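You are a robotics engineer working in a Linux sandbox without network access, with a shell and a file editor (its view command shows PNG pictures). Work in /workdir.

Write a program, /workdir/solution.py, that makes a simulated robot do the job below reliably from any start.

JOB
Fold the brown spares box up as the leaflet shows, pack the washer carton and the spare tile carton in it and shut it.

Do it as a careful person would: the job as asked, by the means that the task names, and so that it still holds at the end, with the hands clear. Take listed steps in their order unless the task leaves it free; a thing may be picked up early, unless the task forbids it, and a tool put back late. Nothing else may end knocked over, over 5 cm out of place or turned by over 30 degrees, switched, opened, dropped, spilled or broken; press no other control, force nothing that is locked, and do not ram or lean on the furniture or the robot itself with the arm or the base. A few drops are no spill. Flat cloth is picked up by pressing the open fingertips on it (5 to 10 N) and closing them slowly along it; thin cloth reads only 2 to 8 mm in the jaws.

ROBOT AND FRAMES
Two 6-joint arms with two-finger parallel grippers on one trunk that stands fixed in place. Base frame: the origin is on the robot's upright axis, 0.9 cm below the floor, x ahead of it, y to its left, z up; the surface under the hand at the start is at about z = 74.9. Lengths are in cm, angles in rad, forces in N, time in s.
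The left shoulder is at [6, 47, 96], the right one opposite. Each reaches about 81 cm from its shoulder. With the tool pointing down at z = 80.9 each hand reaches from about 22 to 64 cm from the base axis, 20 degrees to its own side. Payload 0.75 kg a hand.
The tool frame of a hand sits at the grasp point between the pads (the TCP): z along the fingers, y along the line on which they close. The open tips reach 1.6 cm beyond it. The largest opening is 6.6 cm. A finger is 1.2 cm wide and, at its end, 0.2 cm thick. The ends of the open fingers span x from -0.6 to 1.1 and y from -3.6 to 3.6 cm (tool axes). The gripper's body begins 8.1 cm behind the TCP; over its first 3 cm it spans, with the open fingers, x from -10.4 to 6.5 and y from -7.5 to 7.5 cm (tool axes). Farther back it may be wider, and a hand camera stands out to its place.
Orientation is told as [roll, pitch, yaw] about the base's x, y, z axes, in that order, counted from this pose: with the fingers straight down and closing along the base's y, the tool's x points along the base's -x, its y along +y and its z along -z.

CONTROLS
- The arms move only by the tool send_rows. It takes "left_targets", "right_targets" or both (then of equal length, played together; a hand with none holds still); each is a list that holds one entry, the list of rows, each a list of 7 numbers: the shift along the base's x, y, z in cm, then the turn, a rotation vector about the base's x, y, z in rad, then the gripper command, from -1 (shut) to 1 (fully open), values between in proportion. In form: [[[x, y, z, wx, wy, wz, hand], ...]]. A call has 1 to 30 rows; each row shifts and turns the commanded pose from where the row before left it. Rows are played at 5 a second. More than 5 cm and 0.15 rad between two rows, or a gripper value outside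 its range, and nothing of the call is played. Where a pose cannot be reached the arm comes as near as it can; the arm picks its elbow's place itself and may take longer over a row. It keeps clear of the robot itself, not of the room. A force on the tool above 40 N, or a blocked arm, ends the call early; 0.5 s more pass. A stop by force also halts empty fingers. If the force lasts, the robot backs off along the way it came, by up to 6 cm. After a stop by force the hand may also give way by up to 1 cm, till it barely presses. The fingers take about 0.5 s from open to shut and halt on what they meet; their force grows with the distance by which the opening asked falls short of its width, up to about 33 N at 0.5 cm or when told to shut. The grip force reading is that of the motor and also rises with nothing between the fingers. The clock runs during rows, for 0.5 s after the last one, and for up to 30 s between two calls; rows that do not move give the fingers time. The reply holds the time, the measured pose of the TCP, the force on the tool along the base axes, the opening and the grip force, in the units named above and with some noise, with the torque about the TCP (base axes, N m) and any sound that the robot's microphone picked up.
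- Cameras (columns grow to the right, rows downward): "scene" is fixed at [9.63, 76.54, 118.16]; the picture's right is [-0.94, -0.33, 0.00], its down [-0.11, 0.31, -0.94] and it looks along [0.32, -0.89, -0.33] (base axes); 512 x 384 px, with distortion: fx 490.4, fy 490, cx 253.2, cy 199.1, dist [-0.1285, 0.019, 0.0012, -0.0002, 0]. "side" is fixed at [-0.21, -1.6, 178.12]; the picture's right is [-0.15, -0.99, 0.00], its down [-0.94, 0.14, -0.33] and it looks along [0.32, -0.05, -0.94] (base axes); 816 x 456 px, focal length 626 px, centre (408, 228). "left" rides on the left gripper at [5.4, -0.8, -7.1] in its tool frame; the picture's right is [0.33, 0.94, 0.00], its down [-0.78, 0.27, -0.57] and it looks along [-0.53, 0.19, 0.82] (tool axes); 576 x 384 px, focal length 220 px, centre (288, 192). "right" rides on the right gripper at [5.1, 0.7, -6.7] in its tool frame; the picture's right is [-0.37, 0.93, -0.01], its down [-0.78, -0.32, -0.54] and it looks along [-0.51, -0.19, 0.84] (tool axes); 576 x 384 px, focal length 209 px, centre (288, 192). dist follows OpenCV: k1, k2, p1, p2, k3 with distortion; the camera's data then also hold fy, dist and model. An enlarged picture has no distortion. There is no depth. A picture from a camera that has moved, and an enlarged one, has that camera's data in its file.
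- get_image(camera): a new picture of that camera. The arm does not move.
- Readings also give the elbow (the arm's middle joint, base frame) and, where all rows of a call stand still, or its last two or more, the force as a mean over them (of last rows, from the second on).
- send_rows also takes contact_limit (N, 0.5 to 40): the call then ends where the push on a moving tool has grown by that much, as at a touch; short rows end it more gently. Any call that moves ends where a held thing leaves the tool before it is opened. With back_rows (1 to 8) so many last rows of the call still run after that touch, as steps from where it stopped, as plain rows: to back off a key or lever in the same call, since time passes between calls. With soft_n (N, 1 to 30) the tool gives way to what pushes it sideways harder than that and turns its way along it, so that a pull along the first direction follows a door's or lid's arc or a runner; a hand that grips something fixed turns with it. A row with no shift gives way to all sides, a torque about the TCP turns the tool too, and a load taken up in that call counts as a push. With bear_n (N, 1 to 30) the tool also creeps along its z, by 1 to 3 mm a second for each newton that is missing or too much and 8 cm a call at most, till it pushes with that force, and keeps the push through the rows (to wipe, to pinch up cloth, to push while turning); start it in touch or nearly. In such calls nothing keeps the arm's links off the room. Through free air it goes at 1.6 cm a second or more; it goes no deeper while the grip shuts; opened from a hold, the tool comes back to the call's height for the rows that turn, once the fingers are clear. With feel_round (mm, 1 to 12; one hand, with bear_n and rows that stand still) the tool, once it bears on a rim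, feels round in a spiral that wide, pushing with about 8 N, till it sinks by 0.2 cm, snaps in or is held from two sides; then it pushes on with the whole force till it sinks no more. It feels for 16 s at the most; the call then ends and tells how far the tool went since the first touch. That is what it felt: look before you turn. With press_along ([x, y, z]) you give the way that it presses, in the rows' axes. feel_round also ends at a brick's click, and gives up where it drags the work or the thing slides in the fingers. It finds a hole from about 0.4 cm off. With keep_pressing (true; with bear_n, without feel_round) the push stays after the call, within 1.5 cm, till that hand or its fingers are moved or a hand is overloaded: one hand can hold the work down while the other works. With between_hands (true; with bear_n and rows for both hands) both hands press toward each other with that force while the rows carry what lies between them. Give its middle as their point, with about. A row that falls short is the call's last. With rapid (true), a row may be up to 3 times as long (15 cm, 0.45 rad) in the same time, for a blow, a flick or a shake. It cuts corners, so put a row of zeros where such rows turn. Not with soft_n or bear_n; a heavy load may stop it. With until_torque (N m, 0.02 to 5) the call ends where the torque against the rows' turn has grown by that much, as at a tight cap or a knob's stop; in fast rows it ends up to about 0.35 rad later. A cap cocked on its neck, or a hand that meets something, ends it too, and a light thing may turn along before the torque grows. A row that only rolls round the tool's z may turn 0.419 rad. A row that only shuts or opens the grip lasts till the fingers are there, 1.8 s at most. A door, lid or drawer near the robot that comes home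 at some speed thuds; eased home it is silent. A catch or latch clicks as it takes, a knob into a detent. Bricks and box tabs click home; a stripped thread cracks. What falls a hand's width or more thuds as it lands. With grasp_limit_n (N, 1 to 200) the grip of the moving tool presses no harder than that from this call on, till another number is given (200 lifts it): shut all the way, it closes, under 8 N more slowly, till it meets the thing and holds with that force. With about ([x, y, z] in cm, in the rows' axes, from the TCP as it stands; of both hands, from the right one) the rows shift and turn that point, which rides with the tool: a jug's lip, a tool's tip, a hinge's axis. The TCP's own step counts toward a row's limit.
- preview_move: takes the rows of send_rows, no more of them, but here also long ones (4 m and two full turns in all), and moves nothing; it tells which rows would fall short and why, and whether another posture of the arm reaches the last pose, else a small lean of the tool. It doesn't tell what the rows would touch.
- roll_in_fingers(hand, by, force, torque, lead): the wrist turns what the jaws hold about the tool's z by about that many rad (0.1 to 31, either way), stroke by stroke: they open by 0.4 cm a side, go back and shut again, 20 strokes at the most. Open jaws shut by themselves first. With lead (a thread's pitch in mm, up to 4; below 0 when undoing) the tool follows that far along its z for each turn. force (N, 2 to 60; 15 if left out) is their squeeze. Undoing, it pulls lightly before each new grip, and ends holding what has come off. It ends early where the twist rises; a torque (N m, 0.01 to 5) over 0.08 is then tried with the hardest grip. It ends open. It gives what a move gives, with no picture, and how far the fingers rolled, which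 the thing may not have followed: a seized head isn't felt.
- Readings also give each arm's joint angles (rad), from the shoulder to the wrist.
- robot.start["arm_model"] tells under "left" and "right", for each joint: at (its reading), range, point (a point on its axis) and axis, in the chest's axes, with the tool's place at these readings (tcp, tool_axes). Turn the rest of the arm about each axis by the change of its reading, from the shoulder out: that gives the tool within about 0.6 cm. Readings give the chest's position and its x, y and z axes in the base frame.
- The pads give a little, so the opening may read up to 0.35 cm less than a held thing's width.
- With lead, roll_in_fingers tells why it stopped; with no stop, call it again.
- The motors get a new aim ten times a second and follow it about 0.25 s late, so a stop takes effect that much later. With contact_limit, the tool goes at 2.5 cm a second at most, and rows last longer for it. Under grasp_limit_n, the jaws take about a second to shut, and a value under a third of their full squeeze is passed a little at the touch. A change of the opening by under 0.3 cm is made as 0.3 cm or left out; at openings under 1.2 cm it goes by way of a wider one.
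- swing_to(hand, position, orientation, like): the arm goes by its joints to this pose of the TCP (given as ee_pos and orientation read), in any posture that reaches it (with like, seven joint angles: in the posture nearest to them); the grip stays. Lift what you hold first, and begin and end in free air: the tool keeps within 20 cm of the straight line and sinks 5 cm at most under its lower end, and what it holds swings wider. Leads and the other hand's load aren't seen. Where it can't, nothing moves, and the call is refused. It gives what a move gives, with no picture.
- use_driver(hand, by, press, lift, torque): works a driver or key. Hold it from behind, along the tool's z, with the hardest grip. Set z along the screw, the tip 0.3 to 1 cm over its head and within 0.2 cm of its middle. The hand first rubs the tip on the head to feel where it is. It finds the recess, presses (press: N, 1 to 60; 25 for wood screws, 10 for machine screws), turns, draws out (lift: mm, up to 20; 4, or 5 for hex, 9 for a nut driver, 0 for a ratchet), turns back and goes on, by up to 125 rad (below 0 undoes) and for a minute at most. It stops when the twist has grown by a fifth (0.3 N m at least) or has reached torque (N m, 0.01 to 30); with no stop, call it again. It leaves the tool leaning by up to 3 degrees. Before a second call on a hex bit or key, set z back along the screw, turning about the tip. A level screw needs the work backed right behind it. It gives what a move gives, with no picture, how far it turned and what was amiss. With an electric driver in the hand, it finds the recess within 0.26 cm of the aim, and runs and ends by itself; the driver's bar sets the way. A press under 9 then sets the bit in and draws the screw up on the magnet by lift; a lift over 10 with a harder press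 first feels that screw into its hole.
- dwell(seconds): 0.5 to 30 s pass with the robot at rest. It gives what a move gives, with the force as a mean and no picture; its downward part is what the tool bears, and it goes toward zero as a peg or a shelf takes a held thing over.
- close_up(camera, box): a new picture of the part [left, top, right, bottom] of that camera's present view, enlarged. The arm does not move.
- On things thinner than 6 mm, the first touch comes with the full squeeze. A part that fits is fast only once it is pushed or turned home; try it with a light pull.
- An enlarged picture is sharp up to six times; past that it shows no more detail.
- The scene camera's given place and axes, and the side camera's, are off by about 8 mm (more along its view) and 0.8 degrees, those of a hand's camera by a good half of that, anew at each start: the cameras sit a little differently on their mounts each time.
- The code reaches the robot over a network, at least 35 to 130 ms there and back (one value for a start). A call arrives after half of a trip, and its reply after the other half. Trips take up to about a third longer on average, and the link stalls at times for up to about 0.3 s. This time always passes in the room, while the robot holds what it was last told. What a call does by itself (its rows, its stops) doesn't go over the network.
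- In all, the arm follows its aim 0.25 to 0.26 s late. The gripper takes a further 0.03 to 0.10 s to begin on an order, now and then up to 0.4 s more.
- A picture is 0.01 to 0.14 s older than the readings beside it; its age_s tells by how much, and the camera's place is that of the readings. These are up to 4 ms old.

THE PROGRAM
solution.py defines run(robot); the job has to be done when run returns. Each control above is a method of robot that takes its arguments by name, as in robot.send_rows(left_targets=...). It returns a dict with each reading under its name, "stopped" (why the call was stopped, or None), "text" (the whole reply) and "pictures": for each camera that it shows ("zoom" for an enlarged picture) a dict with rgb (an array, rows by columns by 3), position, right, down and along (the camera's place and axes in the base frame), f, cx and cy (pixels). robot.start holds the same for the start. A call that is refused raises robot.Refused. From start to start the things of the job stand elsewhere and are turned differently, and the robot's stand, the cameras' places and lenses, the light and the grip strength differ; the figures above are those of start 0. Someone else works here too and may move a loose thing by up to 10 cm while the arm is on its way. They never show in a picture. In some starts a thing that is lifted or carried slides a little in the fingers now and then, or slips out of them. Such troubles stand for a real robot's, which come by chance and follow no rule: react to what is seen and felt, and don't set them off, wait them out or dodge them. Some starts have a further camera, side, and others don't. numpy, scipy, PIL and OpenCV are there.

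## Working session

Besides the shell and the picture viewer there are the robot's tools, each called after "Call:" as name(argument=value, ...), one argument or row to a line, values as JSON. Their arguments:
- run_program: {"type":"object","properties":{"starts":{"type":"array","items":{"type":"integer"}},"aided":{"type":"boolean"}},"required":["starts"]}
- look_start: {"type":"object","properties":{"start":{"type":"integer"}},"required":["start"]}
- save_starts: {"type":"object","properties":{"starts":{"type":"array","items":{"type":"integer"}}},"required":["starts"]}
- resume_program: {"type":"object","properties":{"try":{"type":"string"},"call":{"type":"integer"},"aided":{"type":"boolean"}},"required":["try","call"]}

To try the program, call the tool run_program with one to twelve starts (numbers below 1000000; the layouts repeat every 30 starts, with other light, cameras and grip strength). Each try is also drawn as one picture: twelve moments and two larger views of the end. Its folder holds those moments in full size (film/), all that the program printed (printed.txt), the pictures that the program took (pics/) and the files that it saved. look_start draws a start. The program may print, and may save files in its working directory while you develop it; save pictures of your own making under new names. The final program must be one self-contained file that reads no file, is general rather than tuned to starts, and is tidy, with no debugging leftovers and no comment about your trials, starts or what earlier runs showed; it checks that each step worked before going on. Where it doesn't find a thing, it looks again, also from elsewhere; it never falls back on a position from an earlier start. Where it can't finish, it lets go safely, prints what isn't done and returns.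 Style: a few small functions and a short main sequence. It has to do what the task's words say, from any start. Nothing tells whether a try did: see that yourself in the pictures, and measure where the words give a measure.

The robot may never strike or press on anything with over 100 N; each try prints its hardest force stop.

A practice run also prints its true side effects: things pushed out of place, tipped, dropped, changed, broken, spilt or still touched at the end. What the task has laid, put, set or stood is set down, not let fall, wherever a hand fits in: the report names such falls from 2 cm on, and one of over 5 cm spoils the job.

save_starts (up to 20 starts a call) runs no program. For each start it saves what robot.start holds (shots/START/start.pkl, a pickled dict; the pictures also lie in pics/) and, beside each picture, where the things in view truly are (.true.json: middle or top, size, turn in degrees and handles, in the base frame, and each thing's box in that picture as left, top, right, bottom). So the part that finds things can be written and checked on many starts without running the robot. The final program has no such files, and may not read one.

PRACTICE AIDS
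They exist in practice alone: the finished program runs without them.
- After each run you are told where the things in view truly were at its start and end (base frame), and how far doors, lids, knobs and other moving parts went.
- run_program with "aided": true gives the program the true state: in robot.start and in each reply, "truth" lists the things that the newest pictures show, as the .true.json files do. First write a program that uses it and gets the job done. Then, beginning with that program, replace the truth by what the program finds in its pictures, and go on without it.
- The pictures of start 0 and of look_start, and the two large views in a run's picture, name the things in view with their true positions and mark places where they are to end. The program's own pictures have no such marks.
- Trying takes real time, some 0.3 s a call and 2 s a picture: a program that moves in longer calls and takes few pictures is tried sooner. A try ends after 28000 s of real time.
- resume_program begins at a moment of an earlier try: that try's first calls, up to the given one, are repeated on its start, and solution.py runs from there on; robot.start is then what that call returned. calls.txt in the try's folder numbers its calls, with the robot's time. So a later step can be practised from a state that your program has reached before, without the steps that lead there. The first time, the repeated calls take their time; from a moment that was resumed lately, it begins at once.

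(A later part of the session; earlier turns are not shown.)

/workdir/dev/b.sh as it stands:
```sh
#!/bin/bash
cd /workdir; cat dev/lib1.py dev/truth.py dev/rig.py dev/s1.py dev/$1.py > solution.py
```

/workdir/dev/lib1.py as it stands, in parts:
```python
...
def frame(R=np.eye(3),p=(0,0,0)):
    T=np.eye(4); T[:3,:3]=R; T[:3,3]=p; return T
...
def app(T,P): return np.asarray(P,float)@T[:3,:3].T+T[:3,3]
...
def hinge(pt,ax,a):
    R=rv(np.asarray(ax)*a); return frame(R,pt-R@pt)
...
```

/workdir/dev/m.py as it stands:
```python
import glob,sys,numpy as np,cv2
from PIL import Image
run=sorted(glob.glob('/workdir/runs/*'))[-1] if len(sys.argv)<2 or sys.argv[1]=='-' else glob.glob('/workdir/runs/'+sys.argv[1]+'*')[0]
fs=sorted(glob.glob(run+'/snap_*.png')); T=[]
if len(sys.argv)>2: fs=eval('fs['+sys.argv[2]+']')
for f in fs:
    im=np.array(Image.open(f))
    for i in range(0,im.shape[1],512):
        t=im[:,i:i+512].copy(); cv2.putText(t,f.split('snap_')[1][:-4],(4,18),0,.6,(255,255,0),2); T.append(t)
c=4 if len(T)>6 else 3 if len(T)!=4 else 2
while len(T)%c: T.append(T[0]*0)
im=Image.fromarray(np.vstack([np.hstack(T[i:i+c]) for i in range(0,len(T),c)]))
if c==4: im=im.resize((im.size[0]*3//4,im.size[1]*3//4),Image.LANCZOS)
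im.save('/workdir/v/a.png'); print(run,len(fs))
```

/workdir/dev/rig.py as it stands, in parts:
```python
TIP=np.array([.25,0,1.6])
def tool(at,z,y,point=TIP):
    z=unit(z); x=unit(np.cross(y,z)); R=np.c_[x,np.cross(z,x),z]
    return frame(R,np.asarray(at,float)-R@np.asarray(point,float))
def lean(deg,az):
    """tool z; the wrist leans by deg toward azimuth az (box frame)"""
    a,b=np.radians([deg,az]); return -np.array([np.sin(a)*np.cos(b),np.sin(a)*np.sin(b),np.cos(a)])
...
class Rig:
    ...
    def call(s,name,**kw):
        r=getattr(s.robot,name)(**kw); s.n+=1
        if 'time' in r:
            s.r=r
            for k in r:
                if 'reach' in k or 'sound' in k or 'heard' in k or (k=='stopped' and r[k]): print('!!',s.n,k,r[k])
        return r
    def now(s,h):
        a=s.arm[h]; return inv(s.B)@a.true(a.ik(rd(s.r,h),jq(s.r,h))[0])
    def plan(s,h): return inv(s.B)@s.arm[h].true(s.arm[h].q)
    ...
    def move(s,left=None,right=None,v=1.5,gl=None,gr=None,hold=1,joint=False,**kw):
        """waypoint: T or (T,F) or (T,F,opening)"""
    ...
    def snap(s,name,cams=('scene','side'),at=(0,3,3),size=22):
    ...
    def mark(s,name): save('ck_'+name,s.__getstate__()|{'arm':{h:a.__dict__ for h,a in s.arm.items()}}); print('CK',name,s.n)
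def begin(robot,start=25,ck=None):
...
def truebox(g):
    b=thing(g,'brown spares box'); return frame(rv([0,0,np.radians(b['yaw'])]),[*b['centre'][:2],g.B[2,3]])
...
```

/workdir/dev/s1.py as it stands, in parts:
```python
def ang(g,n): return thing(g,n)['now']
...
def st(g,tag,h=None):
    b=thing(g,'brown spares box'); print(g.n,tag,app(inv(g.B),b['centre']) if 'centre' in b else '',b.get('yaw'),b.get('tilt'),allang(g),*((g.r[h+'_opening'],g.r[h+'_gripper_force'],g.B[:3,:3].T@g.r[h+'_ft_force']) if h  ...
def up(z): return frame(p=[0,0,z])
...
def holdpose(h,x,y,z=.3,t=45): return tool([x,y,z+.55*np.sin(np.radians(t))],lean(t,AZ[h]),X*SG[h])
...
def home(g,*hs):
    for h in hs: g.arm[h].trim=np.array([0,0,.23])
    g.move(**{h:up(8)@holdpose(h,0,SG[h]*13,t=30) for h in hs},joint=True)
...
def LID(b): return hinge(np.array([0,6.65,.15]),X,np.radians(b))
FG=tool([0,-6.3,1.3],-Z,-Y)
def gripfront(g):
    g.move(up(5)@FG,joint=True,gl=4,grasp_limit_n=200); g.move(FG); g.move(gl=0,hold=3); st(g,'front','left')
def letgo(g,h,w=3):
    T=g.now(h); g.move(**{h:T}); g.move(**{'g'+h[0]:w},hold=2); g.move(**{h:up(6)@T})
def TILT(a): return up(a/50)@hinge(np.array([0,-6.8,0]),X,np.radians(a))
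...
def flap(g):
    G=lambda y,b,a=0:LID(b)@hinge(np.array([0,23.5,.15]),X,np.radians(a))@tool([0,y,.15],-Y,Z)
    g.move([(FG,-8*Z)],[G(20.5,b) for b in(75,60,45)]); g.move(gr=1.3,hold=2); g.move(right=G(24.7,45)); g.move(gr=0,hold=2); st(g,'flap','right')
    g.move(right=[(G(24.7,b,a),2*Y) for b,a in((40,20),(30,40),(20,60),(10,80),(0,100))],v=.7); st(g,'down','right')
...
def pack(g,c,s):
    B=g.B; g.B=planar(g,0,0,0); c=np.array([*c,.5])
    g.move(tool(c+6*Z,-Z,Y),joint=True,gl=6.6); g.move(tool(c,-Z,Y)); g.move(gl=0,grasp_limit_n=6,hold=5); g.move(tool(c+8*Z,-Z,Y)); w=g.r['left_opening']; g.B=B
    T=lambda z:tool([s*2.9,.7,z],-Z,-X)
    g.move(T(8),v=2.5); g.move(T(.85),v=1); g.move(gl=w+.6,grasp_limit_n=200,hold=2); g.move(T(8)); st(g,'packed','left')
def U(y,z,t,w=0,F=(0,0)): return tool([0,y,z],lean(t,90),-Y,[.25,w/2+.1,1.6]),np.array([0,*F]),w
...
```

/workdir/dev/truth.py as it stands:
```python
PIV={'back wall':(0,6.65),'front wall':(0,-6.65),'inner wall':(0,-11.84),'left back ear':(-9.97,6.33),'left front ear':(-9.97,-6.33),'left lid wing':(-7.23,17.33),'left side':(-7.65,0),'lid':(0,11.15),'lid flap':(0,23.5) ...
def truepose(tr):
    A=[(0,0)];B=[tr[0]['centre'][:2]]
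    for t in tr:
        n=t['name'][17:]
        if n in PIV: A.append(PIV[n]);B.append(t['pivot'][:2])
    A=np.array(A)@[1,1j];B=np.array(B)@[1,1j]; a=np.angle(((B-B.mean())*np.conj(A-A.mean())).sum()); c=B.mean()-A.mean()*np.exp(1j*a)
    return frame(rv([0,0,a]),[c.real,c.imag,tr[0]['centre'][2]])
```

View /workdir/v/leaf.png

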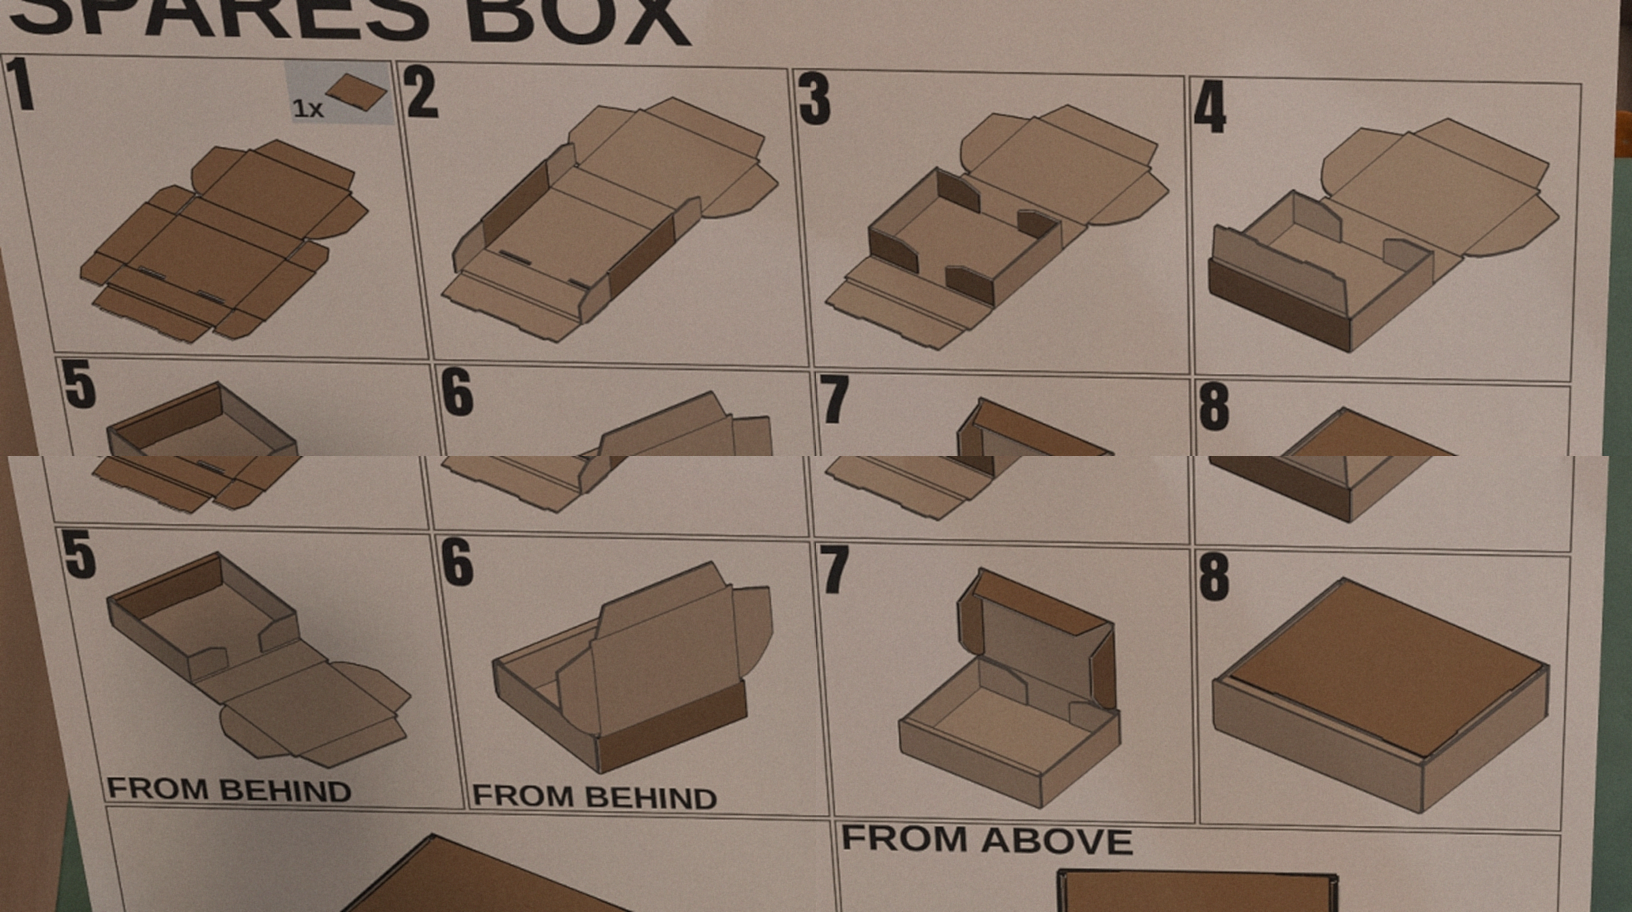

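```bash
cd /workdir && python3 dev/m.py 055
```

```text
/workdir/runs/055_start25 10
```

View /workdir/v/a.png

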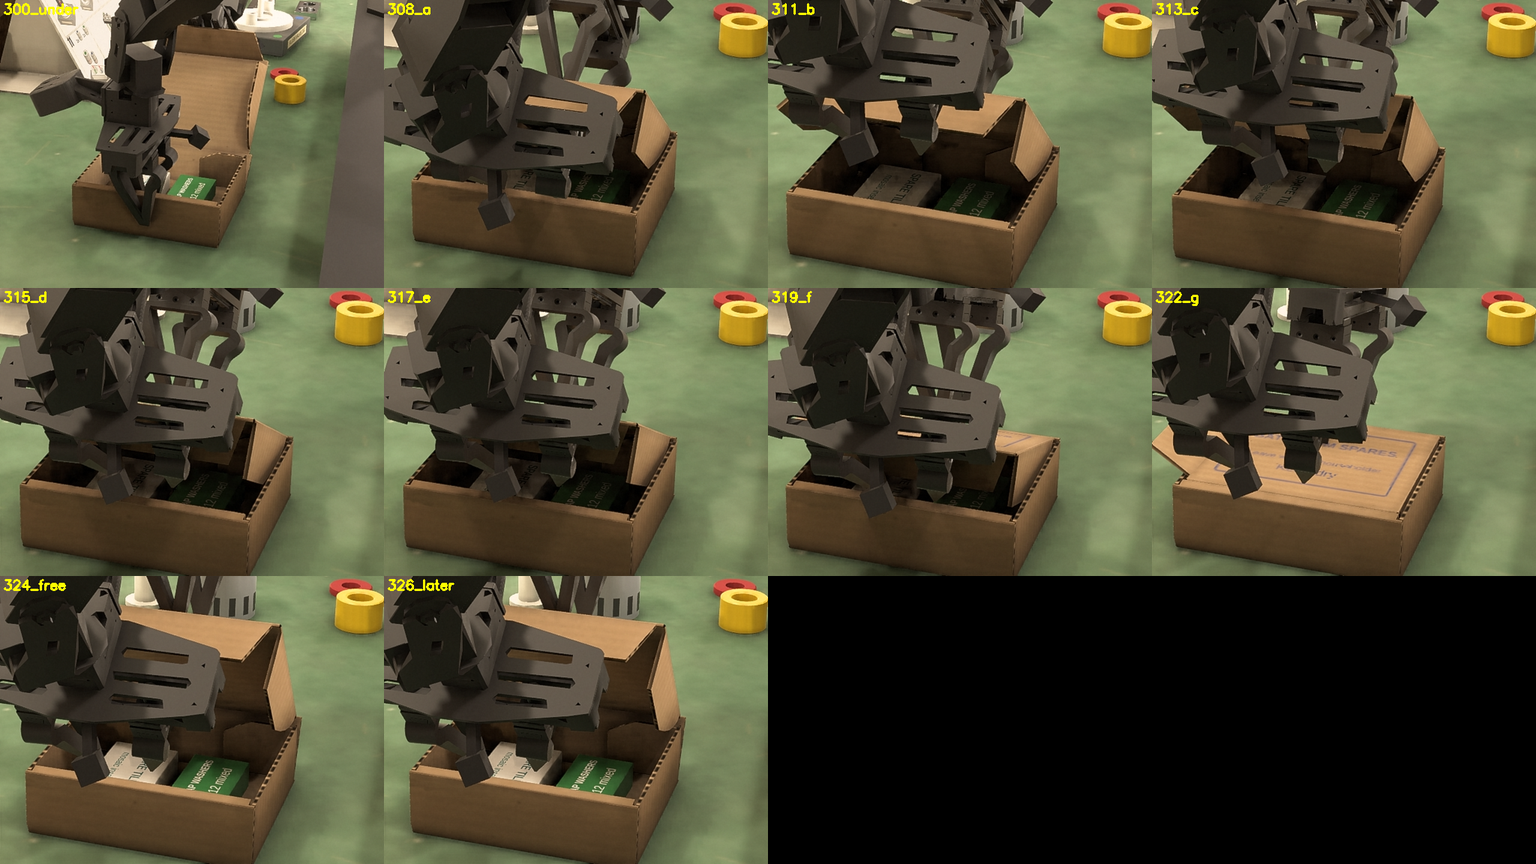

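```bash
cd /workdir && cat >> dev/s1.py <<'EOF'
def pinchfold(g,h,at,out,L,th,top,sg,P=22,tmax=28,hold=3,name=None):
    k='g'+h[0]; at=np.array(at,float); rad=lambda a:np.exp(1j*np.radians(a))
    edge=lambda a:(L-.15j)*rad(a)
    I=max(edge(th).real+.55-6.6,-L-.8)+.15j
    def T(t,w,F=P,z=0):
        j=out*np.cos(t)+Z*np.sin(t)
        return tool(at+out*(I.real-.2)+(.15+z)*Z,out*np.sin(t)-Z*np.cos(t),sg*j,[.25,-sg*(w/2+.2),1.6]),-F*Z,w
    b=(edge(th)-I).imag; tm=np.radians(tmax); r=abs(I.real)*np.sin(tm); W=[]
    if I.real>-L: top=min(top,130)
    for a in np.linspace(th,top,int((top-th)/8)+2):
        if a<90+tmax:
            d=edge(a)-I; t=min(tm,max(np.angle(d)-np.arcsin(min(1,b/abs(d))),tm*(a-th)/(90+tmax-th))); w=(d*np.exp(-1j*t)).real
        else: d=(r-.15j)*rad(a)-I; t,w=np.angle(d),abs(d)
        W.append((a,t,w))
    g.move(**{h:T(0,6.6,0,6)[0],k:6.6},joint=True,grasp_limit_n=200); g.move(**{h:[T(0,6.6,0,.6)]},hold=0); g.move(**{h:[T(0,6.6,0),T(0,6.6)]},v=.4); st(g,'down',h)
    for i in range(0,len(W),4):
        g.move(**{h:[T(t,w) for a,t,w in W[i:i+4]]},v=.15); a,t,w=W[i:i+4][-1]; n=g.now(h)
        print(f' a={a:.0f} is {ang(g,name):.0f} t={np.degrees(t):.0f}/{np.degrees(np.arcsin(n[:3,2]@out)):.0f} w={w:.2f}/{g.r[h+"_opening"]} G={g.r[h+"_gripper_force"]}',app(n,TIP)-app(g.plan(h),TIP),g.B[:3,:3].T@g.r[h+'_ft_force'])
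    g.call('dwell',seconds=hold)
    g.move(**{h:[T(t,w) for a,t,w in W[::-2] if a>100]+[T(tm*.8,min(6.6,2.5-I.real)),T(tm*.8,min(6.6,2.5-I.real),0),T(0,6.6,0,6)]},v=.7); st(g,'rest',h)
def V(y,z,F=(0,0),t=55,w=2.45): return tool([0,y,z],lean(t,270),-Y,[.25,w/2,1.6]),np.array([0,*F]),w
def liftlid(g):
    g.move(right=U(27,10,42)[0],joint=True,gr=0); gripfront(g); g.move(TILT(14)@FG); g.move(right=[U(24,6,42),U(19.5,4.8,42)]); g.move(FG,U(15.5,4.8,48),v=.5); st(g,'under')
    letgo(g,'left'); g.move(V(-7.5,7)[0],joint=True,gl=2.45); g.move([V(-7.1,3.2),V(-7.1,2.6,(0,-10))],v=.7); st(g,'held'); g.snap('held',('scene',),at=(0,3,6),size=14)
def shut(g):
    def T(a,l,t,w,F=0,b=90):
        L=LID(b)@hinge(np.array([0,11.15,.15]),X,np.radians(l)); return U(*app(L,[0,11.15+a,0])[1:],t,w,F*L[1:3,2])
    def C(e,F=(0,0)):
        e=np.radians(e); d=np.array([-np.cos(e),np.sin(e)]); o=np.array([6.65+.15*d[1],4.8])-[6.9,3.2]; a=-o@d+np.sqrt((o@d)**2-o@o+6.7**2); p=o+a*d
        return U(*(p+[6.9,3.2]),np.degrees(np.arctan2(p[1],-p[0])),6.6,F)
    def s(t): st(g,t); print(app(g.now('left'),[.25,1.22,1.6]),g.r['left_opening'],*app(g.now('right'),[[.25,3.4,1.6],[.25,-3.3,1.6]])); g.snap(t,('scene',),at=(0,3,6),size=14)
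    g.move(right=[T(4,5,52,3,1,75),T(3,30,50,6.6,2),T(4.5,55,45,6.6,1.5),C(32,(-1,-2))],v=.6); s('a')
    g.move([V(-7.1,2.8),V(-11,5)]); g.move(V(-10,6.8),C(22,(-.5,-2))); s('b'); g.mark('o')
    g.move([V(-8.6,5.6),V(-7.6,4.5,(3,0)),V(-6.8,4.2,(8,0))],[C(22,(-.5,-2)),C(22,(-3,-1)),C(22,(-8,0))],v=.4,hold=2); s('c')
    g.move(V(-6.8,2.5,(7,-4)),C(14,(-7,-1)),v=.4); s('d')
    g.move(V(-6.8,2.5,(2,-2)),C(9,(-2,-4)),v=.4); s('e')
    g.move([V(-8.5,3.2),V(-10,5)],C(7,(0,-4)),v=.5); s('f')
    g.move(right=C(-1,(0,-10)),hold=3); s('g'); g.mark('p'); g.move(right=[g.now('right'),up(8)@g.now('right')],v=.5); s('free'); g.call('dwell',seconds=30); s('later')
EOF
cat > dev/e18.py <<'EOF'
def run(robot):
    g=begin(robot,ck='051_start25/ck_i'); flap(g)
    letgo(g,'right',5); letgo(g,'left'); home(g,'left'); st(g,'flap')
    for s,n in((1,'right lid wing'),(-1,'left lid wing')):
        for i in range(2):
            g.B=truebox(g); pinchfold(g,'right',[s*7.25,18,.15],s*X,3.65,ang(g,n),165,s,name=n)
    g.move(right=tool([5,30,22],lean(20,90),X),joint=True); g.B=truebox(g); g.mark('m')
    pack(g,(40.8,30.2),-1); pack(g,(29.8,30.1),1); g.B=truebox(g); g.mark('n')
    if min(ang(g,'right lid wing'),ang(g,'left lid wing'))>85: liftlid(g); g.mark('n2'); shut(g)
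EOF
dev/b.sh e18
```

```text
(no output)
```

Call:
resume_program(
  try="051_start25",
  call=243,
  aided=true,
)

```text
start 25: the program ran to its end; ended at 956 s after 102 calls; force stops 1, the hardest at 42 N; side effects: spares box flap is still touched; picture: runs/056_start25/film.png
truly, at the start (base frame, cm): brown spares box middle [33.1, -1.1, 73.2], turned -98.0 degrees; washer carton middle [30.9, 19.5, 74.0], turned 36.0 degrees; brown spares box inside top [33.2, -1.1, 73.3], turned -98.0 degrees; spare tile carton middle [42.1, 13.7, 74.0], turned 139.0 degrees; brown spares box right side middle [31.6, -10.9, 73.2], turned to -0.0 degrees (shut 90.0, open 0.0); brown spares box back wall middle [41.9, -2.4, 73.2], turned to -0.0 degrees (shut 90.0, open 0.0); brown spares box right back ear middle [40.4, -12.1, 73.2], turned to 0.0 degrees (shut 90.0, open 0.0); brown spares box front wall middle [24.2, 0.3, 73.2], turned to -0.0 degrees (shut 90.0, open 0.0); brown spares box right front ear middle [22.5, -9.5, 73.2], turned to -0.0 degrees (shut 90.0, open 0.0); brown spares box wall top middle [21.7, 0.6, 73.2], turned to -0.0 degrees (shut 90.0, open 0.0); brown spares box left side middle [34.5, 8.8, 73.2], turned to -0.0 degrees (shut 90.0, open 0.0); brown spares box left back ear middle [43.3, 7.4, 73.2], turned to 0.0 degrees (shut 90.0, open 0.0); brown spares box lid middle [50.2, -3.6, 73.2], turned to -0.0 degrees (shut 90.0, open 0.0); brown spares box right lid wing middle [49.2, -12.4, 73.2], turned to 0.0 degrees (shut 90.0, open 0.0); brown spares box inner wall middle [19.2, 1.0, 73.2], turned to 0.0 degrees (shut 90.0, open 0.0); leaflet middle [62.8, 29.7, 86.3], turned -92.0 degrees
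truly, at the end (base frame, cm): brown spares box middle [35.9, 4.6, 73.2], turned -179.0 degrees; washer carton middle [33.0, 3.4, 74.3], turned -91.0 degrees; brown spares box inside top [35.9, 4.4, 73.3], turned -179.0 degrees; spare tile carton middle [38.8, 3.6, 74.3], turned 91.0 degrees; brown spares box lid flap middle [35.9, 5.1, 88.5], turned to -4.7 degrees (shut 90.0, open 0.0); brown spares box wall top middle [35.8, 10.9, 77.7], turned to 82.2 degrees (shut 90.0, open 0.0); brown spares box lid middle [36.0, 0.3, 82.2], turned to 57.6 degrees (shut 90.0, open 0.0); brown spares box front wall middle [35.8, 11.3, 75.4], turned to 89.4 degrees (shut 90.0, open 0.0); brown spares box inner wall middle [35.8, 10.6, 75.5], turned to 96.8 degrees (shut 90.0, open 0.0); brown spares box left lid wing middle [43.0, 1.9, 81.4], turned to 96.1 degrees (shut 90.0, open 0.0); brown spares box right lid wing middle [29.0, 1.6, 81.4], turned to 95.6 degrees (shut 90.0, open 0.0); brown spares box back wall middle [36.1, -2.8, 75.3], turned to 70.9 degrees (shut 90.0, open 0.0); brown spares box right side middle [28.3, 4.4, 75.4], turned to 90.1 degrees (shut 90.0, open 0.0); brown spares box left side middle [43.6, 4.7, 75.4], turned to 88.8 degrees (shut 90.0, open 0.0); brown spares box left back ear middle [41.2, -1.7, 75.5], turned to 87.9 degrees (shut 90.0, open 0.0); brown spares box right back ear middle [31.0, -1.9, 75.4], turned to 88.4 degrees (shut 90.0, open 0.0)
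truly, parts that move: brown spares box right side turns from 90 (shut) to 0 (open) degrees: -0 at the start, -0 to 90.2 on the way, 90.1 at the end; brown spares box back wall turns from 90 (shut) to 0 (open) degrees: -0 at the start, -0.1 to 91 on the way, 70.9 at the end; brown spares box right back ear turns from 90 (shut) to 0 (open) degrees: 0 at the start, 0 to 99.9 on the way, 88.4 at the end; brown spares box front wall turns from 90 (shut) to 0 (open) degrees: -0 at the start, -0 to 90.6 on the way, 89.4 at the end; brown spares box right front ear turns from 90 (shut) to 0 (open) degrees: -0 at the start, -0 to -0 on the way, -0 at the end; brown spares box wall top turns from 90 (shut) to 0 (open) degrees: -0 at the start, -0 to 82.6 on the way, 82.2 at the end; brown spares box left side turns from 90 (shut) to 0 (open) degrees: -0 at the start, -0 to 88.8 on the way, 88.8 at the end; brown spares box left back ear turns from 90 (shut) to 0 (open) degrees: 0 at the start, 0 to 99.7 on the way, 87.9 at the end
BE=86 LLW=96 LS=89 LF=50 RBE=88 RLW=96 RS=90 WT=82 6.6 0.1 [3.13 3.76 1.9 ]
CK m 294
303 packed [0.   0.   0.15] 179.0 0 BW=10 FW=89 IW=97 LBE=86 LLW=96 LS=89 LF=50 RBE=88 RLW=96 RS=90 WT=82 5.35 0.1 [-1.21  0.58 -3.5 ]
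312 packed [0.   0.   0.15] 179.0 0 BW=10 FW=89 IW=97 LBE=86 LLW=96 LS=89 LF=50 RBE=88 RLW=96 RS=90 WT=82 4.64 0.0 [-0.51  0.69 -2.3 ]
CK n 312
316 front [ 0.   -0.1   0.15] 179.0 0 FW=90 IW=98 LBE=86 LLW=96 LS=89 LF=50 RBE=88 RLW=96 RS=90 WT=82 0.84 32.5 [ 0.2 -0.2  2.2]
319 under [-0.29 -0.31  0.15] 179.0 0 BW=39 FW=90 IW=98 LBE=86 LLW=96 LS=89 L=4 LF=54 RBE=88 RLW=96 RS=90 WT=83
325 held [-0.4  -0.21  0.15] 179.0 0 BW=40 FW=89 IW=97 LBE=86 LLW=96 LS=89 L=4 LF=56 RBE=88 RLW=96 RS=90 WT=82
CK n2 326
327 a [-0.39 -0.41  0.25] 179.0 1 BW=91 FW=89 IW=97 LBE=90 LLW=96 LS=89 L=53 LF=50 RBE=90 RLW=96 RS=90 WT=82
[ 0.16 -7.26  2.24] 2.55 [-0.48  2.41  7.78] [-0.4   7.33  3.23]
330 b [-0.28 -0.91  0.15] 178.0 0 BW=91 FW=89 IW=97 LBE=90 LLW=96 LS=89 L=60 LF=50 RBE=90 RLW=96 RS=90 WT=82
[-0.05 -9.93  6.93] 2.42 [-0.24  1.38  7.29] [-0.16  6.9   3.5 ]
CK o 331
332 c [-0.49 -0.61  0.15] 178.0 0 BW=91 FW=91 IW=97 LBE=98 LLW=96 LS=89 L=60 LF=96 RBE=98 RLW=96 RS=90 WT=82
[-0.31 -7.32  4.62] 2.29 [-0.52  1.15  7.61] [-0.45  6.65  3.79]
!! 334 stopped stopped in row 5 (left hand): the force on the tool passed its limit at 42 N (the readings are from after the stop); the commanded pose is now the measured one
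334 d [-0.99 -0.32  0.15] 179.0 0 BW=91 FW=89 IW=97 LBE=100 LLW=96 LS=89 L=61 LF=92 RBE=100 RLW=96 RS=90 WT=82
[-0.75 -7.23  4.41] 2.31 [-1.04  1.35  7.51] [-0.96  7.14  4.15]
336 e [-0.99 -0.32  0.15] -180.0 0 BW=91 FW=89 IW=97 LBE=90 LLW=96 LS=89 L=64 LF=88 RBE=90 RLW=96 RS=90 WT=82
[-0.56 -7.17  2.93] 2.42 [-1.07  0.53  7.54] [-1.    6.67  4.86]
338 f [-0.79 -0.51  0.15] -179.0 0 BW=90 FW=89 IW=97 LBE=90 LLW=96 LS=89 L=68 LF=20 RBE=90 RLW=96 RS=90 WT=82
[-0.2  -9.6   5.75] 2.46 [-0.88  0.3   7.22] [-0.84  6.5   4.69]
340 g [-0.69 -0.31  0.15] -179.0 0 BW=86 FW=89 IW=97 LBE=89 LLW=96 LS=89 L=85 LF=-28 RBE=89 RLW=96 RS=90 WT=82
[-0.15 -9.71  5.74] 2.46 [-0.7   0.37  5.72] [-0.63  6.87  4.1 ]
CK p 341
342 free [-0.69 -0.41  0.15] -179.0 0 BW=71 FW=89 IW=97 LBE=88 LLW=96 LS=89 L=58 LF=-5 RBE=88 RLW=96 RS=90 WT=82
[-0.19 -9.68  5.92] 2.49 [-0.95 -0.09 14.69] [-0.9   6.38 12.97]
344 later [-0.69 -0.41  0.15] -179.0 0 BW=71 FW=89 IW=97 LBE=88 LLW=96 LS=89 L=58 LF=-5 RBE=88 RLW=96 RS=90 WT=82
[-0.19 -9.68  5.92] 2.49 [-0.96 -0.09 14.71] [-0.91  6.38 13.  ]
```

```bash
cd /workdir && head -32 runs/056_start25/printed.txt | cut -c1-170; python3 dev/m.py
```

```text
247 flap [ 0.2  -0.1   0.25] 179.0 1 BW=41 FW=90 IW=99 LBE=86 LLW=37 LS=89 L=2 LF=1 RBE=88 RLW=37 RS=90 WT=82 0.22 17.7 [-1.5 -1.3  0.5]
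248 down [ 0.1  -0.1   0.15] 180.0 0 FW=90 IW=99 LBE=86 LLW=37 LS=89 LF=97 RBE=88 RLW=37 RS=90 WT=82 0.22 17.7 [2.3 0.9 3. ]
256 flap [0.1  0.   0.15] 179.0 0 BW=9 FW=89 IW=98 LLW=37 LS=89 L=-1 LF=50 RLW=37 RS=90 WT=82
259 down [-0.    0.1   1.15] 179.0 9 BW=9 FW=89 IW=98 LBE=86 LLW=37 LS=89 LF=50 RBE=88 RLW=37 RS=90 WT=82 6.6 0.1 [ 1.66  2.43 25.9 ]
 a=60 is 54 t=11/11 w=5.46/5.43 G=0.0 [-0.15  0.26 -0.03] [ 3.32  4.76 23.6 ]
 a=91 is 88 t=24/24 w=4.28/4.18 G=0.1 [-0.17  0.21 -0.  ] [ 3.33  4.06 23.9 ]
 a=122 is 114 t=25/26 w=2.65/2.68 G=0.0 [-0.07  0.2   0.02] [-2.65 -2.75 16.7 ]
 a=130 is 119 t=25/25 w=2.46/2.49 G=3.6 [-0.03  0.2   0.03] [-1.28 -1.12 15.9 ]
265 rest [ 0.   -0.1   0.15] 180.0 0 BW=10 FW=89 IW=98 LBE=86 LLW=37 LS=89 LF=50 RBE=88 RLW=68 RS=90 WT=82 6.6 0.0 [-3.25 -3.16 -1.5 ]
268 down [0.   0.1  1.25] 180.0 10 BW=10 FW=89 IW=98 LBE=86 LLW=37 LS=89 LF=50 RBE=88 RLW=68 RS=90 WT=82 6.58 0.0 [ 0.9  0.9 26.1]
 a=90 is 90 t=13/12 w=5.22/5.21 G=0.1 [-0.21  0.13  0.02] [ 2.  3. 22.]
 a=120 is 126 t=26/26 w=3.93/3.85 G=0.0 [-0.26  0.12  0.01] [ 1.7  0.6 22.6]
 a=150 is 153 t=21/20 w=2.90/2.82 G=1.2 [-0.21  0.11  0.01] [-2.7 -2.9 14.9]
 a=165 is 166 t=12/12 w=2.53/2.49 G=0.0 [-0.23  0.15  0.02] [-3.5 -2.8 15. ]
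274 rest [ 0.   -0.1   0.15] 179.0 0 BW=10 FW=89 IW=98 LBE=86 LLW=37 LS=89 LF=50 RBE=88 RLW=96 RS=90 WT=82 6.6 0.1 [-2.8 -3.4 -1.2]
277 down [-0.    0.2   1.25] 179.0 10 BW=10 FW=89 IW=98 LBE=86 LLW=37 LS=89 LF=50 RBE=88 RLW=96 RS=90 WT=82 6.56 0.1 [-5.75 -3.2  25.4 ]
 a=60 is 60 t=11/11 w=5.46/5.35 G=0.0 [-0.11  0.17  0.01] [-3.93 -4.27 14.8 ]
 a=91 is 90 t=24/24 w=4.27/4.18 G=0.1 [-0.16  0.23 -0.  ] [-4.61 -5.28 14.5 ]
 a=122 is 119 t=25/25 w=2.67/2.68 G=0.6 [-0.28  0.22  0.03] [ 0.68  1.31 16.4 ]
 a=130 is 128 t=25/25 w=2.47/2.42 G=1.2 [-0.27  0.2   0.01] [ 0.19  0.8  16.4 ]
283 rest [0.1  0.   0.15] 179.0 0 BW=10 FW=89 IW=97 LBE=86 LLW=73 LS=89 LF=50 RBE=88 RLW=96 RS=90 WT=82 6.49 0.1 [4.03 4.07 1.3 ]
resync right [ 0.17 -0.15 -0.4   0.    0.01 -0.  ]
286 down [-0.    0.1   1.25] 179.0 10 BW=10 FW=89 IW=97 LBE=86 LLW=73 LS=89 LF=50 RBE=88 RLW=96 RS=90 WT=82 6.42 0.1 [-1.6  -0.23 20.7 ]
 a=96 is 100 t=14/14 w=4.95/4.97 G=0.0 [ 0.17  0.19 -0.01] [-5.59 -6.3  11.  ]
 a=127 is 134 t=26/25 w=3.70/3.65 G=0.0 [ 0.19  0.22 -0.02] [-5.01 -5.29 11.6 ]
 a=157 is 161 t=17/17 w=2.70/2.6 G=0.1 [ 0.19  0.23 -0.01] [ 1.28  1.42 19.3 ]
 a=165 is 166 t=12/12 w=2.53/2.62 G=0.1 [0.11 0.19 0.04] [ 1.07  1.52 19.5 ]
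292 rest [0.1  0.   0.15] 179.0 0 BW=10 FW=89 IW=97 LBE=86 LLW=96 LS=89 LF=50 RBE=88 RLW=96 RS=90 WT=82 6.6 0.1 [3.13 3.76 1.9 ]
CK m 294
303 packed [0.   0.   0.15] 179.0 0 BW=10 FW=89 IW=97 LBE=86 LLW=96 LS=89 LF=50 RBE=88 RLW=96 RS=90 WT=82 5.35 0.1 [-1.21  0.58 -3.5 ]
312 packed [0.   0.   0.15] 179.0 0 BW=10 FW=89 IW=97 LBE=86 LLW=96 LS=89 LF=50 RBE=88 RLW=96 RS=90 WT=82 4.64 0.0 [-0.51  0.69 -2.3 ]
CK n 312
/workdir/runs/056_start25 10
```

View /workdir/v/a.png

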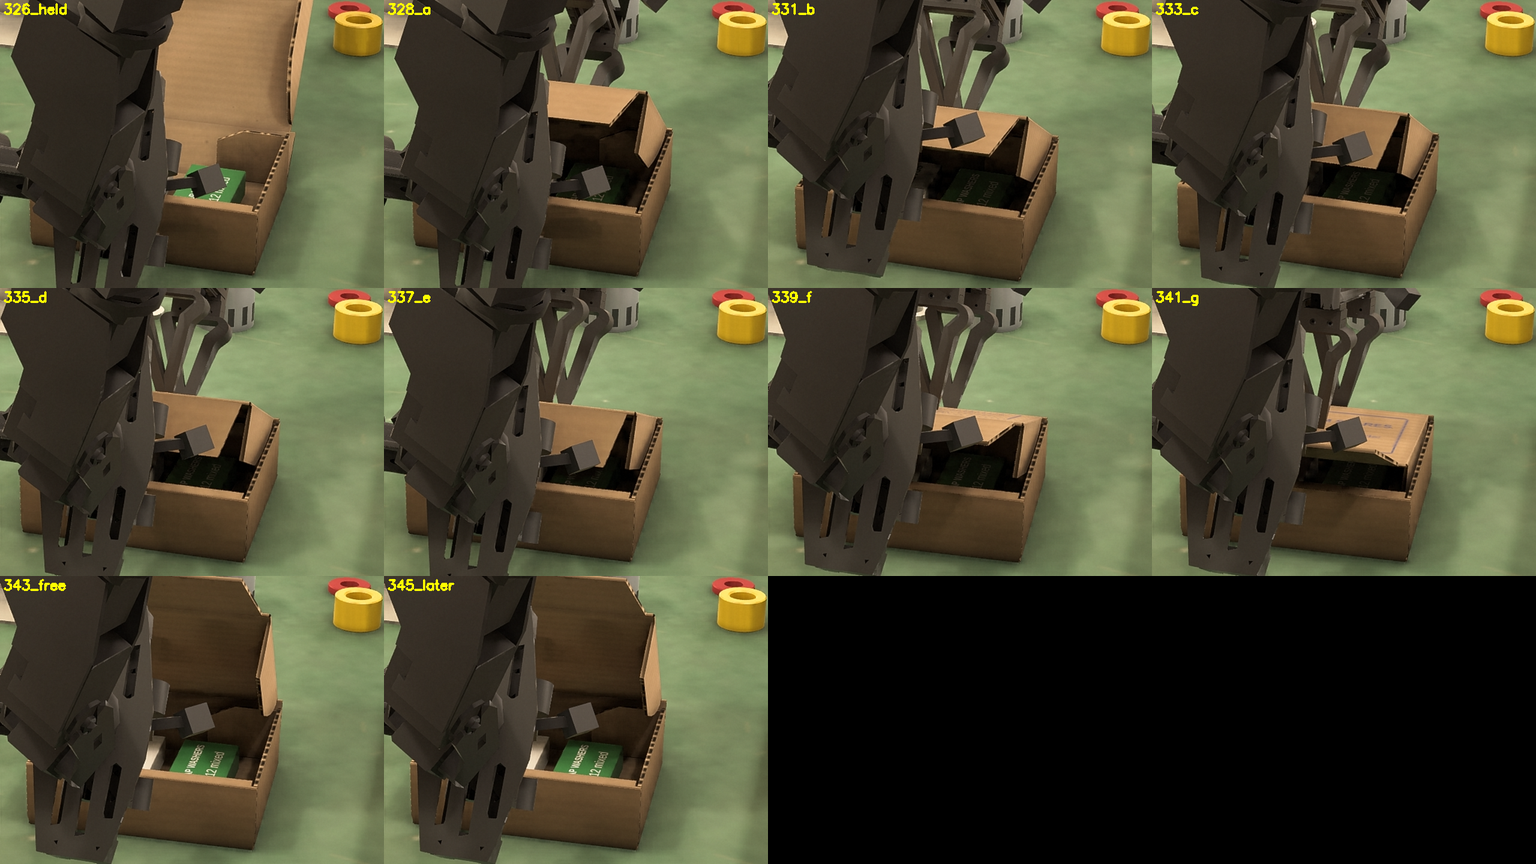

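```bash
cd /workdir && cat >> dev/s1.py <<'EOF'
def shut(g):
    def T(a,l,t,w,F=0,b=90):
        L=LID(b)@hinge(np.array([0,11.15,.15]),X,np.radians(l)); return U(*app(L,[0,11.15+a,0])[1:],t,w,F*L[1:3,2])
    def C(e,F=(0,0),a=5.3):
        e=np.radians(e); p=np.array([6.65-a*np.cos(e)+.15*np.sin(e),4.8+a*np.sin(e)]); d=p-[6.8,3.2]
        return U(*p,np.degrees(np.arctan2(d[1],-d[0])),np.hypot(*d)-.1,F)
    def P(e,th,F=(0,0),o=0,r=2.8):
        H=LID(90)@hinge(np.array([0,11.15,.15]),X,np.radians(90-e))@hinge(np.array([0,23.5,.15]),X,np.radians(th)); return V(*(app(H,[0,23.5+r,-o])[1:]-[1.5,2.12]),F)
    def s(t): st(g,t); print(app(g.now('left'),[.25,1.22,1.6]),app(g.plan('left'),[.25,1.22,1.6]),g.r['left_opening'],*app(g.now('right'),[[.25,g.r['right_opening']/2+.1,1.6],[.25,-g.r['right_opening']/2,1.6]]),g.r['left_ft_force'],g.r['right_ft_force']); g.snap(t,('scene',),at=(0,3,6),size=14)
    g.B=truebox(g)
    g.move(right=[T(4,5,52,3,1,75),T(4,28,52,6.5,2),C(43,(-4,-1)),C(28,(-3,-2)),C(28,(0,-2))],v=.6); s('a')
    g.move([g.now('left'),V(-10,4),V(-11,7)]); g.B=truebox(g); e=180-ang(g,'back wall')-ang(g,' lid'); th=ang(g,'lid flap'); s('b'); g.snap('l',('left',)); g.mark('o')
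    g.move([P(e,th,o=1.2),P(e,th),P(21,th+6,(0,-1))],v=.5); s('b2')
    R=g.plan('right')
    g.move([P(21,75,(2,-1)),P(20,92,(4,-.5)),V(-6.8,3.75,(8,0))],[(R,-2*Y),(R,-4*Y),(R,-8*Y)],v=.4,hold=2); s('c')
    g.move(V(-6.8,2.3,(7,-4)),v=.4); s('d')
    g.move(V(-6.8,2.3,(2,-6)),C(9,(-2,-3)),v=.4); s('e')
    g.move([g.now('left'),V(-8.5,3.4),V(-10,5)],v=.5); s('f')
    g.move(right=C(-1,(0,-10)),hold=3); s('g'); g.mark('p'); g.move(right=[g.now('right'),frame(p=[0,1,8])@g.now('right')],v=.5); s('free'); g.call('dwell',seconds=30); s('later')
EOF
cat > dev/e19.py <<'EOF'
def run(robot):
    g=begin(robot,ck='056_start25/ck_n2'); shut(g)
EOF
dev/b.sh e19
```

```text
(no output)
```

Call:
resume_program(
  try="056_start25",
  call=326,
  aided=true,
)

```text
start 25: the program ran to its end; ended at 967 s after 23 calls; force stops 0; side effects: spares box flap is still touched; picture: runs/057_start25/film.png
truly, at the start (base frame, cm): brown spares box middle [33.1, -1.1, 73.2], turned -98.0 degrees; washer carton middle [30.9, 19.5, 74.0], turned 36.0 degrees; brown spares box inside top [33.2, -1.1, 73.3], turned -98.0 degrees; spare tile carton middle [42.1, 13.7, 74.0], turned 139.0 degrees; brown spares box right side middle [31.6, -10.9, 73.2], turned to -0.0 degrees (shut 90.0, open 0.0); brown spares box back wall middle [41.9, -2.4, 73.2], turned to -0.0 degrees (shut 90.0, open 0.0); brown spares box right back ear middle [40.4, -12.1, 73.2], turned to 0.0 degrees (shut 90.0, open 0.0); brown spares box front wall middle [24.2, 0.3, 73.2], turned to -0.0 degrees (shut 90.0, open 0.0); brown spares box right front ear middle [22.5, -9.5, 73.2], turned to -0.0 degrees (shut 90.0, open 0.0); brown spares box wall top middle [21.7, 0.6, 73.2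], turned to -0.0 degrees (shut 90.0, open 0.0); brown spares box left side middle [34.5, 8.8, 73.2], turned to -0.0 degrees (shut 90.0, open 0.0); brown spares box left back ear middle [43.3, 7.4, 73.2], turned to 0.0 degrees (shut 90.0, open 0.0); brown spares box lid middle [50.2, -3.6, 73.2], turned to -0.0 degrees (shut 90.0, open 0.0); brown spares box right lid wing middle [49.2, -12.4, 73.2], turned to 0.0 degrees (shut 90.0, open 0.0); brown spares box inner wall middle [19.2, 1.0, 73.2], turned to 0.0 degrees (shut 90.0, open 0.0); leaflet middle [62.8, 29.7, 86.3], turned -92.0 degrees
truly, at the end (base frame, cm): brown spares box middle [36.8, 7.3, 73.2], turned 180.0 degrees; washer carton middle [33.9, 6.4, 74.3], turned -92.0 degrees; brown spares box inside top [36.8, 7.1, 73.3], turned 180.0 degrees; spare tile carton middle [39.7, 6.5, 74.3], turned 90.0 degrees; brown spares box lid flap middle [36.7, 6.4, 88.9], turned to 35.9 degrees (shut 90.0, open 0.0); brown spares box wall top middle [36.8, 13.6, 77.7], turned to 90.1 degrees (shut 90.0, open 0.0); brown spares box front wall middle [36.8, 13.9, 75.4], turned to 89.3 degrees (shut 90.0, open 0.0); brown spares box lid middle [36.7, 1.8, 82.7], turned to 50.9 degrees (shut 90.0, open 0.0); brown spares box inner wall middle [36.8, 13.2, 75.4], turned to 89.0 degrees (shut 90.0, open 0.0); brown spares box left lid wing middle [43.7, 3.4, 82.2], turned to 96.3 degrees (shut 90.0, open 0.0); brown spares box right lid wing middle [29.7, 3.5, 82.2], turned to 95.7 degrees (shut 90.0, open 0.0); brown spares box right side middle [29.1, 7.3, 75.4], turned to 90.0 degrees (shut 90.0, open 0.0); brown spares box back wall middle [36.7, -0.3, 75.3], turned to 67.7 degrees (shut 90.0, open 0.0); brown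 spares box left side middle [44.4, 7.2, 75.4], turned to 89.3 degrees (shut 90.0, open 0.0); brown spares box left back ear middle [41.8, 0.8, 75.4], turned to 87.8 degrees (shut 90.0, open 0.0); brown spares box right back ear middle [31.6, 0.9, 75.4], turned to 88.1 degrees (shut 90.0, open 0.0)
truly, parts that move: brown spares box right side turns from 90 (shut) to 0 (open) degrees: -0 at the start, -0 to 90.2 on the way, 90 at the end; brown spares box back wall turns from 90 (shut) to 0 (open) degrees: -0 at the start, -0.1 to 91.1 on the way, 67.7 at the end; brown spares box right back ear turns from 90 (shut) to 0 (open) degrees: 0 at the start, 0 to 103.4 on the way, 88.1 at the end; brown spares box front wall turns from 90 (shut) to 0 (open) degrees: -0 at the start, -0 to 90.8 on the way, 89.3 at the end; brown spares box right front ear turns from 90 (shut) to 0 (open) degrees: -0 at the start, -0 to -0 on the way, -0 at the end; brown spares box wall top turns from 90 (shut) to 0 (open) degrees: -0 at the start, -0 to 90.2 on the way, 90.1 at the end; brown spares box left side turns from 90 (shut) to 0 (open) degrees: -0 at the start, -0 to 89.3 on the way, 89.3 at the end; brown spares box left back ear turns from 90 (shut) to 0 (open) degrees: 0 at the start, 0 to 103.2 on the way, 87.8 at the end
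327 a [ 0.21 -0.6   0.85] 180.0 6 BW=91 FW=89 IW=89 LBE=90 LLW=96 LS=89 L=60 LF=48 RBE=90 RLW=96 RS=90 WT=90
[ 0.46 -7.45  1.74] [ 0.4  -6.89  2.6 ] 2.6 [-0.27  2.01  7.75] [-0.22  6.75  3.66] [-0.4, 2.3, 7.7] [-2.2, -3.0, 3.8]
!! 329 stopped stopped in row 8 (left hand): the held thing left the tool; the commanded pose is now the measured one
330 b [0.   0.   0.15] 180.0 0 BW=86 FW=89 IW=89 LBE=89 LLW=96 LS=89 L=44 LF=48 RBE=89 RLW=96 RS=90 WT=90
[-0.51 -8.11  7.89] [-0.39 -8.4   7.  ] 2.33 [-0.46  4.59  7.74] [-0.34  9.32  3.67] [1.9, -1.8, -4.0] [1.3, 0.4, -2.9]
CK o 332
334 b2 [0.   0.   0.15] 180.0 0 BW=90 FW=89 IW=89 LBE=90 LLW=96 LS=89 L=63 LF=61 RBE=90 RLW=96 RS=90 WT=90
[-0.21 -8.61  6.3 ] [ 0.   -8.82  5.58] 2.33 [-0.41  4.6   7.73] [-0.3   9.33  3.66] [0.4, -0.1, 2.2] [-0.7, -0.8, -2.5]
336 c [0.2  1.   0.15] 180.0 0 BW=90 FW=90 IW=89 LBE=90 LLW=96 LS=89 L=48 LF=51 RBE=90 RLW=96 RS=90 WT=90
[ 0.32 -5.56  4.86] [ 0.   -6.8   3.75] 2.33 [0.56 3.07 8.98] [0.55 7.69 4.75] [-2.0, 3.2, 4.2] [-0.2, -1.5, -0.9]
338 d [0.   1.2  0.15] 179.0 0 BW=91 FW=91 IW=89 LBE=90 LLW=96 LS=89 L=48 LF=51 RBE=90 RLW=96 RS=90 WT=90
[ 0.06 -5.28  4.8 ] [ 0.  -6.8  2.3] 2.31 [0.41 3.18 8.98] [0.39 7.83 4.73] [-9.9, 13.8, 26.3] [0.1, -5.6, -0.6]
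340 e [-1.2   0.6   0.15] -180.0 0 BW=91 FW=89 IW=89 LBE=103 LLW=96 LS=89 L=59 LF=44 RBE=103 RLW=96 RS=90 WT=90
[-1.13 -6.21  4.56] [ 0.  -6.8  2.3] 1.83 [-1.08  1.84  7.84] [-1.1   7.09  5.34] [-3.2, 9.0, 20.8] [-11.8, -25.9, 18.9]
342 f [-1.4   0.1   0.15] -180.0 0 BW=91 FW=89 IW=89 LBE=90 LLW=96 LS=89 L=63 LF=39 RBE=90 RLW=96 RS=90 WT=90
[-0.19 -9.62  5.71] [  0. -10.   5.] 2.42 [-1.23  1.25  7.54] [-1.24  6.62  4.92] [1.3, -1.8, -3.2] [-0.2, -5.8, 6.0]
344 g [-1.3  -0.2   0.15] 180.0 0 BW=87 FW=89 IW=89 LBE=89 LLW=96 LS=89 L=76 LF=16 RBE=89 RLW=96 RS=90 WT=90
[-0.17 -9.95  5.61] [  0. -10.   5.] 2.4 [-1.13  1.18  6.52] [-1.1   6.61  4.86] [1.3, 1.8, -4.6] [-2.7, -5.8, 13.4]
CK p 345
346 free [-1.4  -0.3   0.15] 180.0 0 BW=68 FW=89 IW=89 LBE=88 LLW=96 LS=89 L=51 LF=36 RBE=88 RLW=96 RS=90 WT=90
[-0.19 -9.95  5.63] [  0. -10.   5.] 2.42 [-1.4   1.64 15.56] [-1.41  7.07 13.85] [1.0, -0.3, -3.0] [0.3, 1.5, -2.3]
348 later [-1.4  -0.3   0.15] 180.0 0 BW=68 FW=89 IW=89 LBE=88 LLW=96 LS=89 L=51 LF=36 RBE=88 RLW=96 RS=90 WT=90
[-0.19 -9.95  5.63] [  0. -10.   5.] 2.42 [-1.4   1.64 15.58] [-1.41  7.07 13.87] [1.7, -0.4, -2.6] [1.0, 0.7, -1.5]
```

```bash
cd /workdir && python3 - <<'EOF'
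s=open('dev/s1.py').read()
s=s.replace("""    letgo(g,'left'); g.move(V(-7.5,7)[0],joint=True,gl=2.45); g.move([V(-7.1,3.2),V(-7.1,2.6,(0,-10))],v=.7); st(g,'held'); g.snap('held',('scene',),at=(0,3,6),size=14)""",
"""    letgo(g,'left'); g.B=truebox(g); H=holdpose('left',0,-5.9,4.85,45); g.move(up(3)@H,joint=True,gl=3.5); g.move([H,(H,-12*Z)],v=.7); st(g,'held')""")
s=s.replace("""    g.move(right=[T(4,5,52,3,1,75),T(4,28,52,6.5,2),C(43,(-4,-1)),C(28,(-3,-2)),C(28,(0,-2))],v=.6); s('a')
    g.move([g.now('left'),V(-10,4),V(-11,7)]); g.B=truebox(g);""",
"""    H=g.plan('left'); g.move([(H,-12*Z+f*Y) for f in(1,2,3,2,0)],[T(4,5,52,3,1,75),T(4,28,52,6.5,2),C(43,(-3,-1)),C(28,(-2,-2)),C(28,(0,-3))],v=.6); s('a')
    H=g.now('left'); g.move([H,frame(p=[0,-1,1.5])@H,frame(p=[0,-7,2.5])@H],v=.7); g.move(V(-12,7)[0],gl=2.45); g.B=truebox(g);""")
s=s.replace("""    R=g.plan('right')
""","""    gap=app(g.now('right'),[.25,-g.r['right_opening']/2,1.6])[1]-6.9; print('gap',gap); g.B=g.B@frame(p=[0,gap,0]); R=g.plan('right')
""").replace("[(R,-2*Y),(R,-4*Y),(R,-8*Y)]","[(R,-2*Y-Z),(R,-4*Y-Z),(R,-8*Y-Z)]")
open('dev/s1.py','w').write(s)
EOF
cat > dev/e19.py <<'EOF'
def run(robot):
    g=begin(robot,ck='056_start25/ck_n'); liftlid(g); g.mark('n2'); shut(g)
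EOF
dev/b.sh e19
```

```text
(no output)
```

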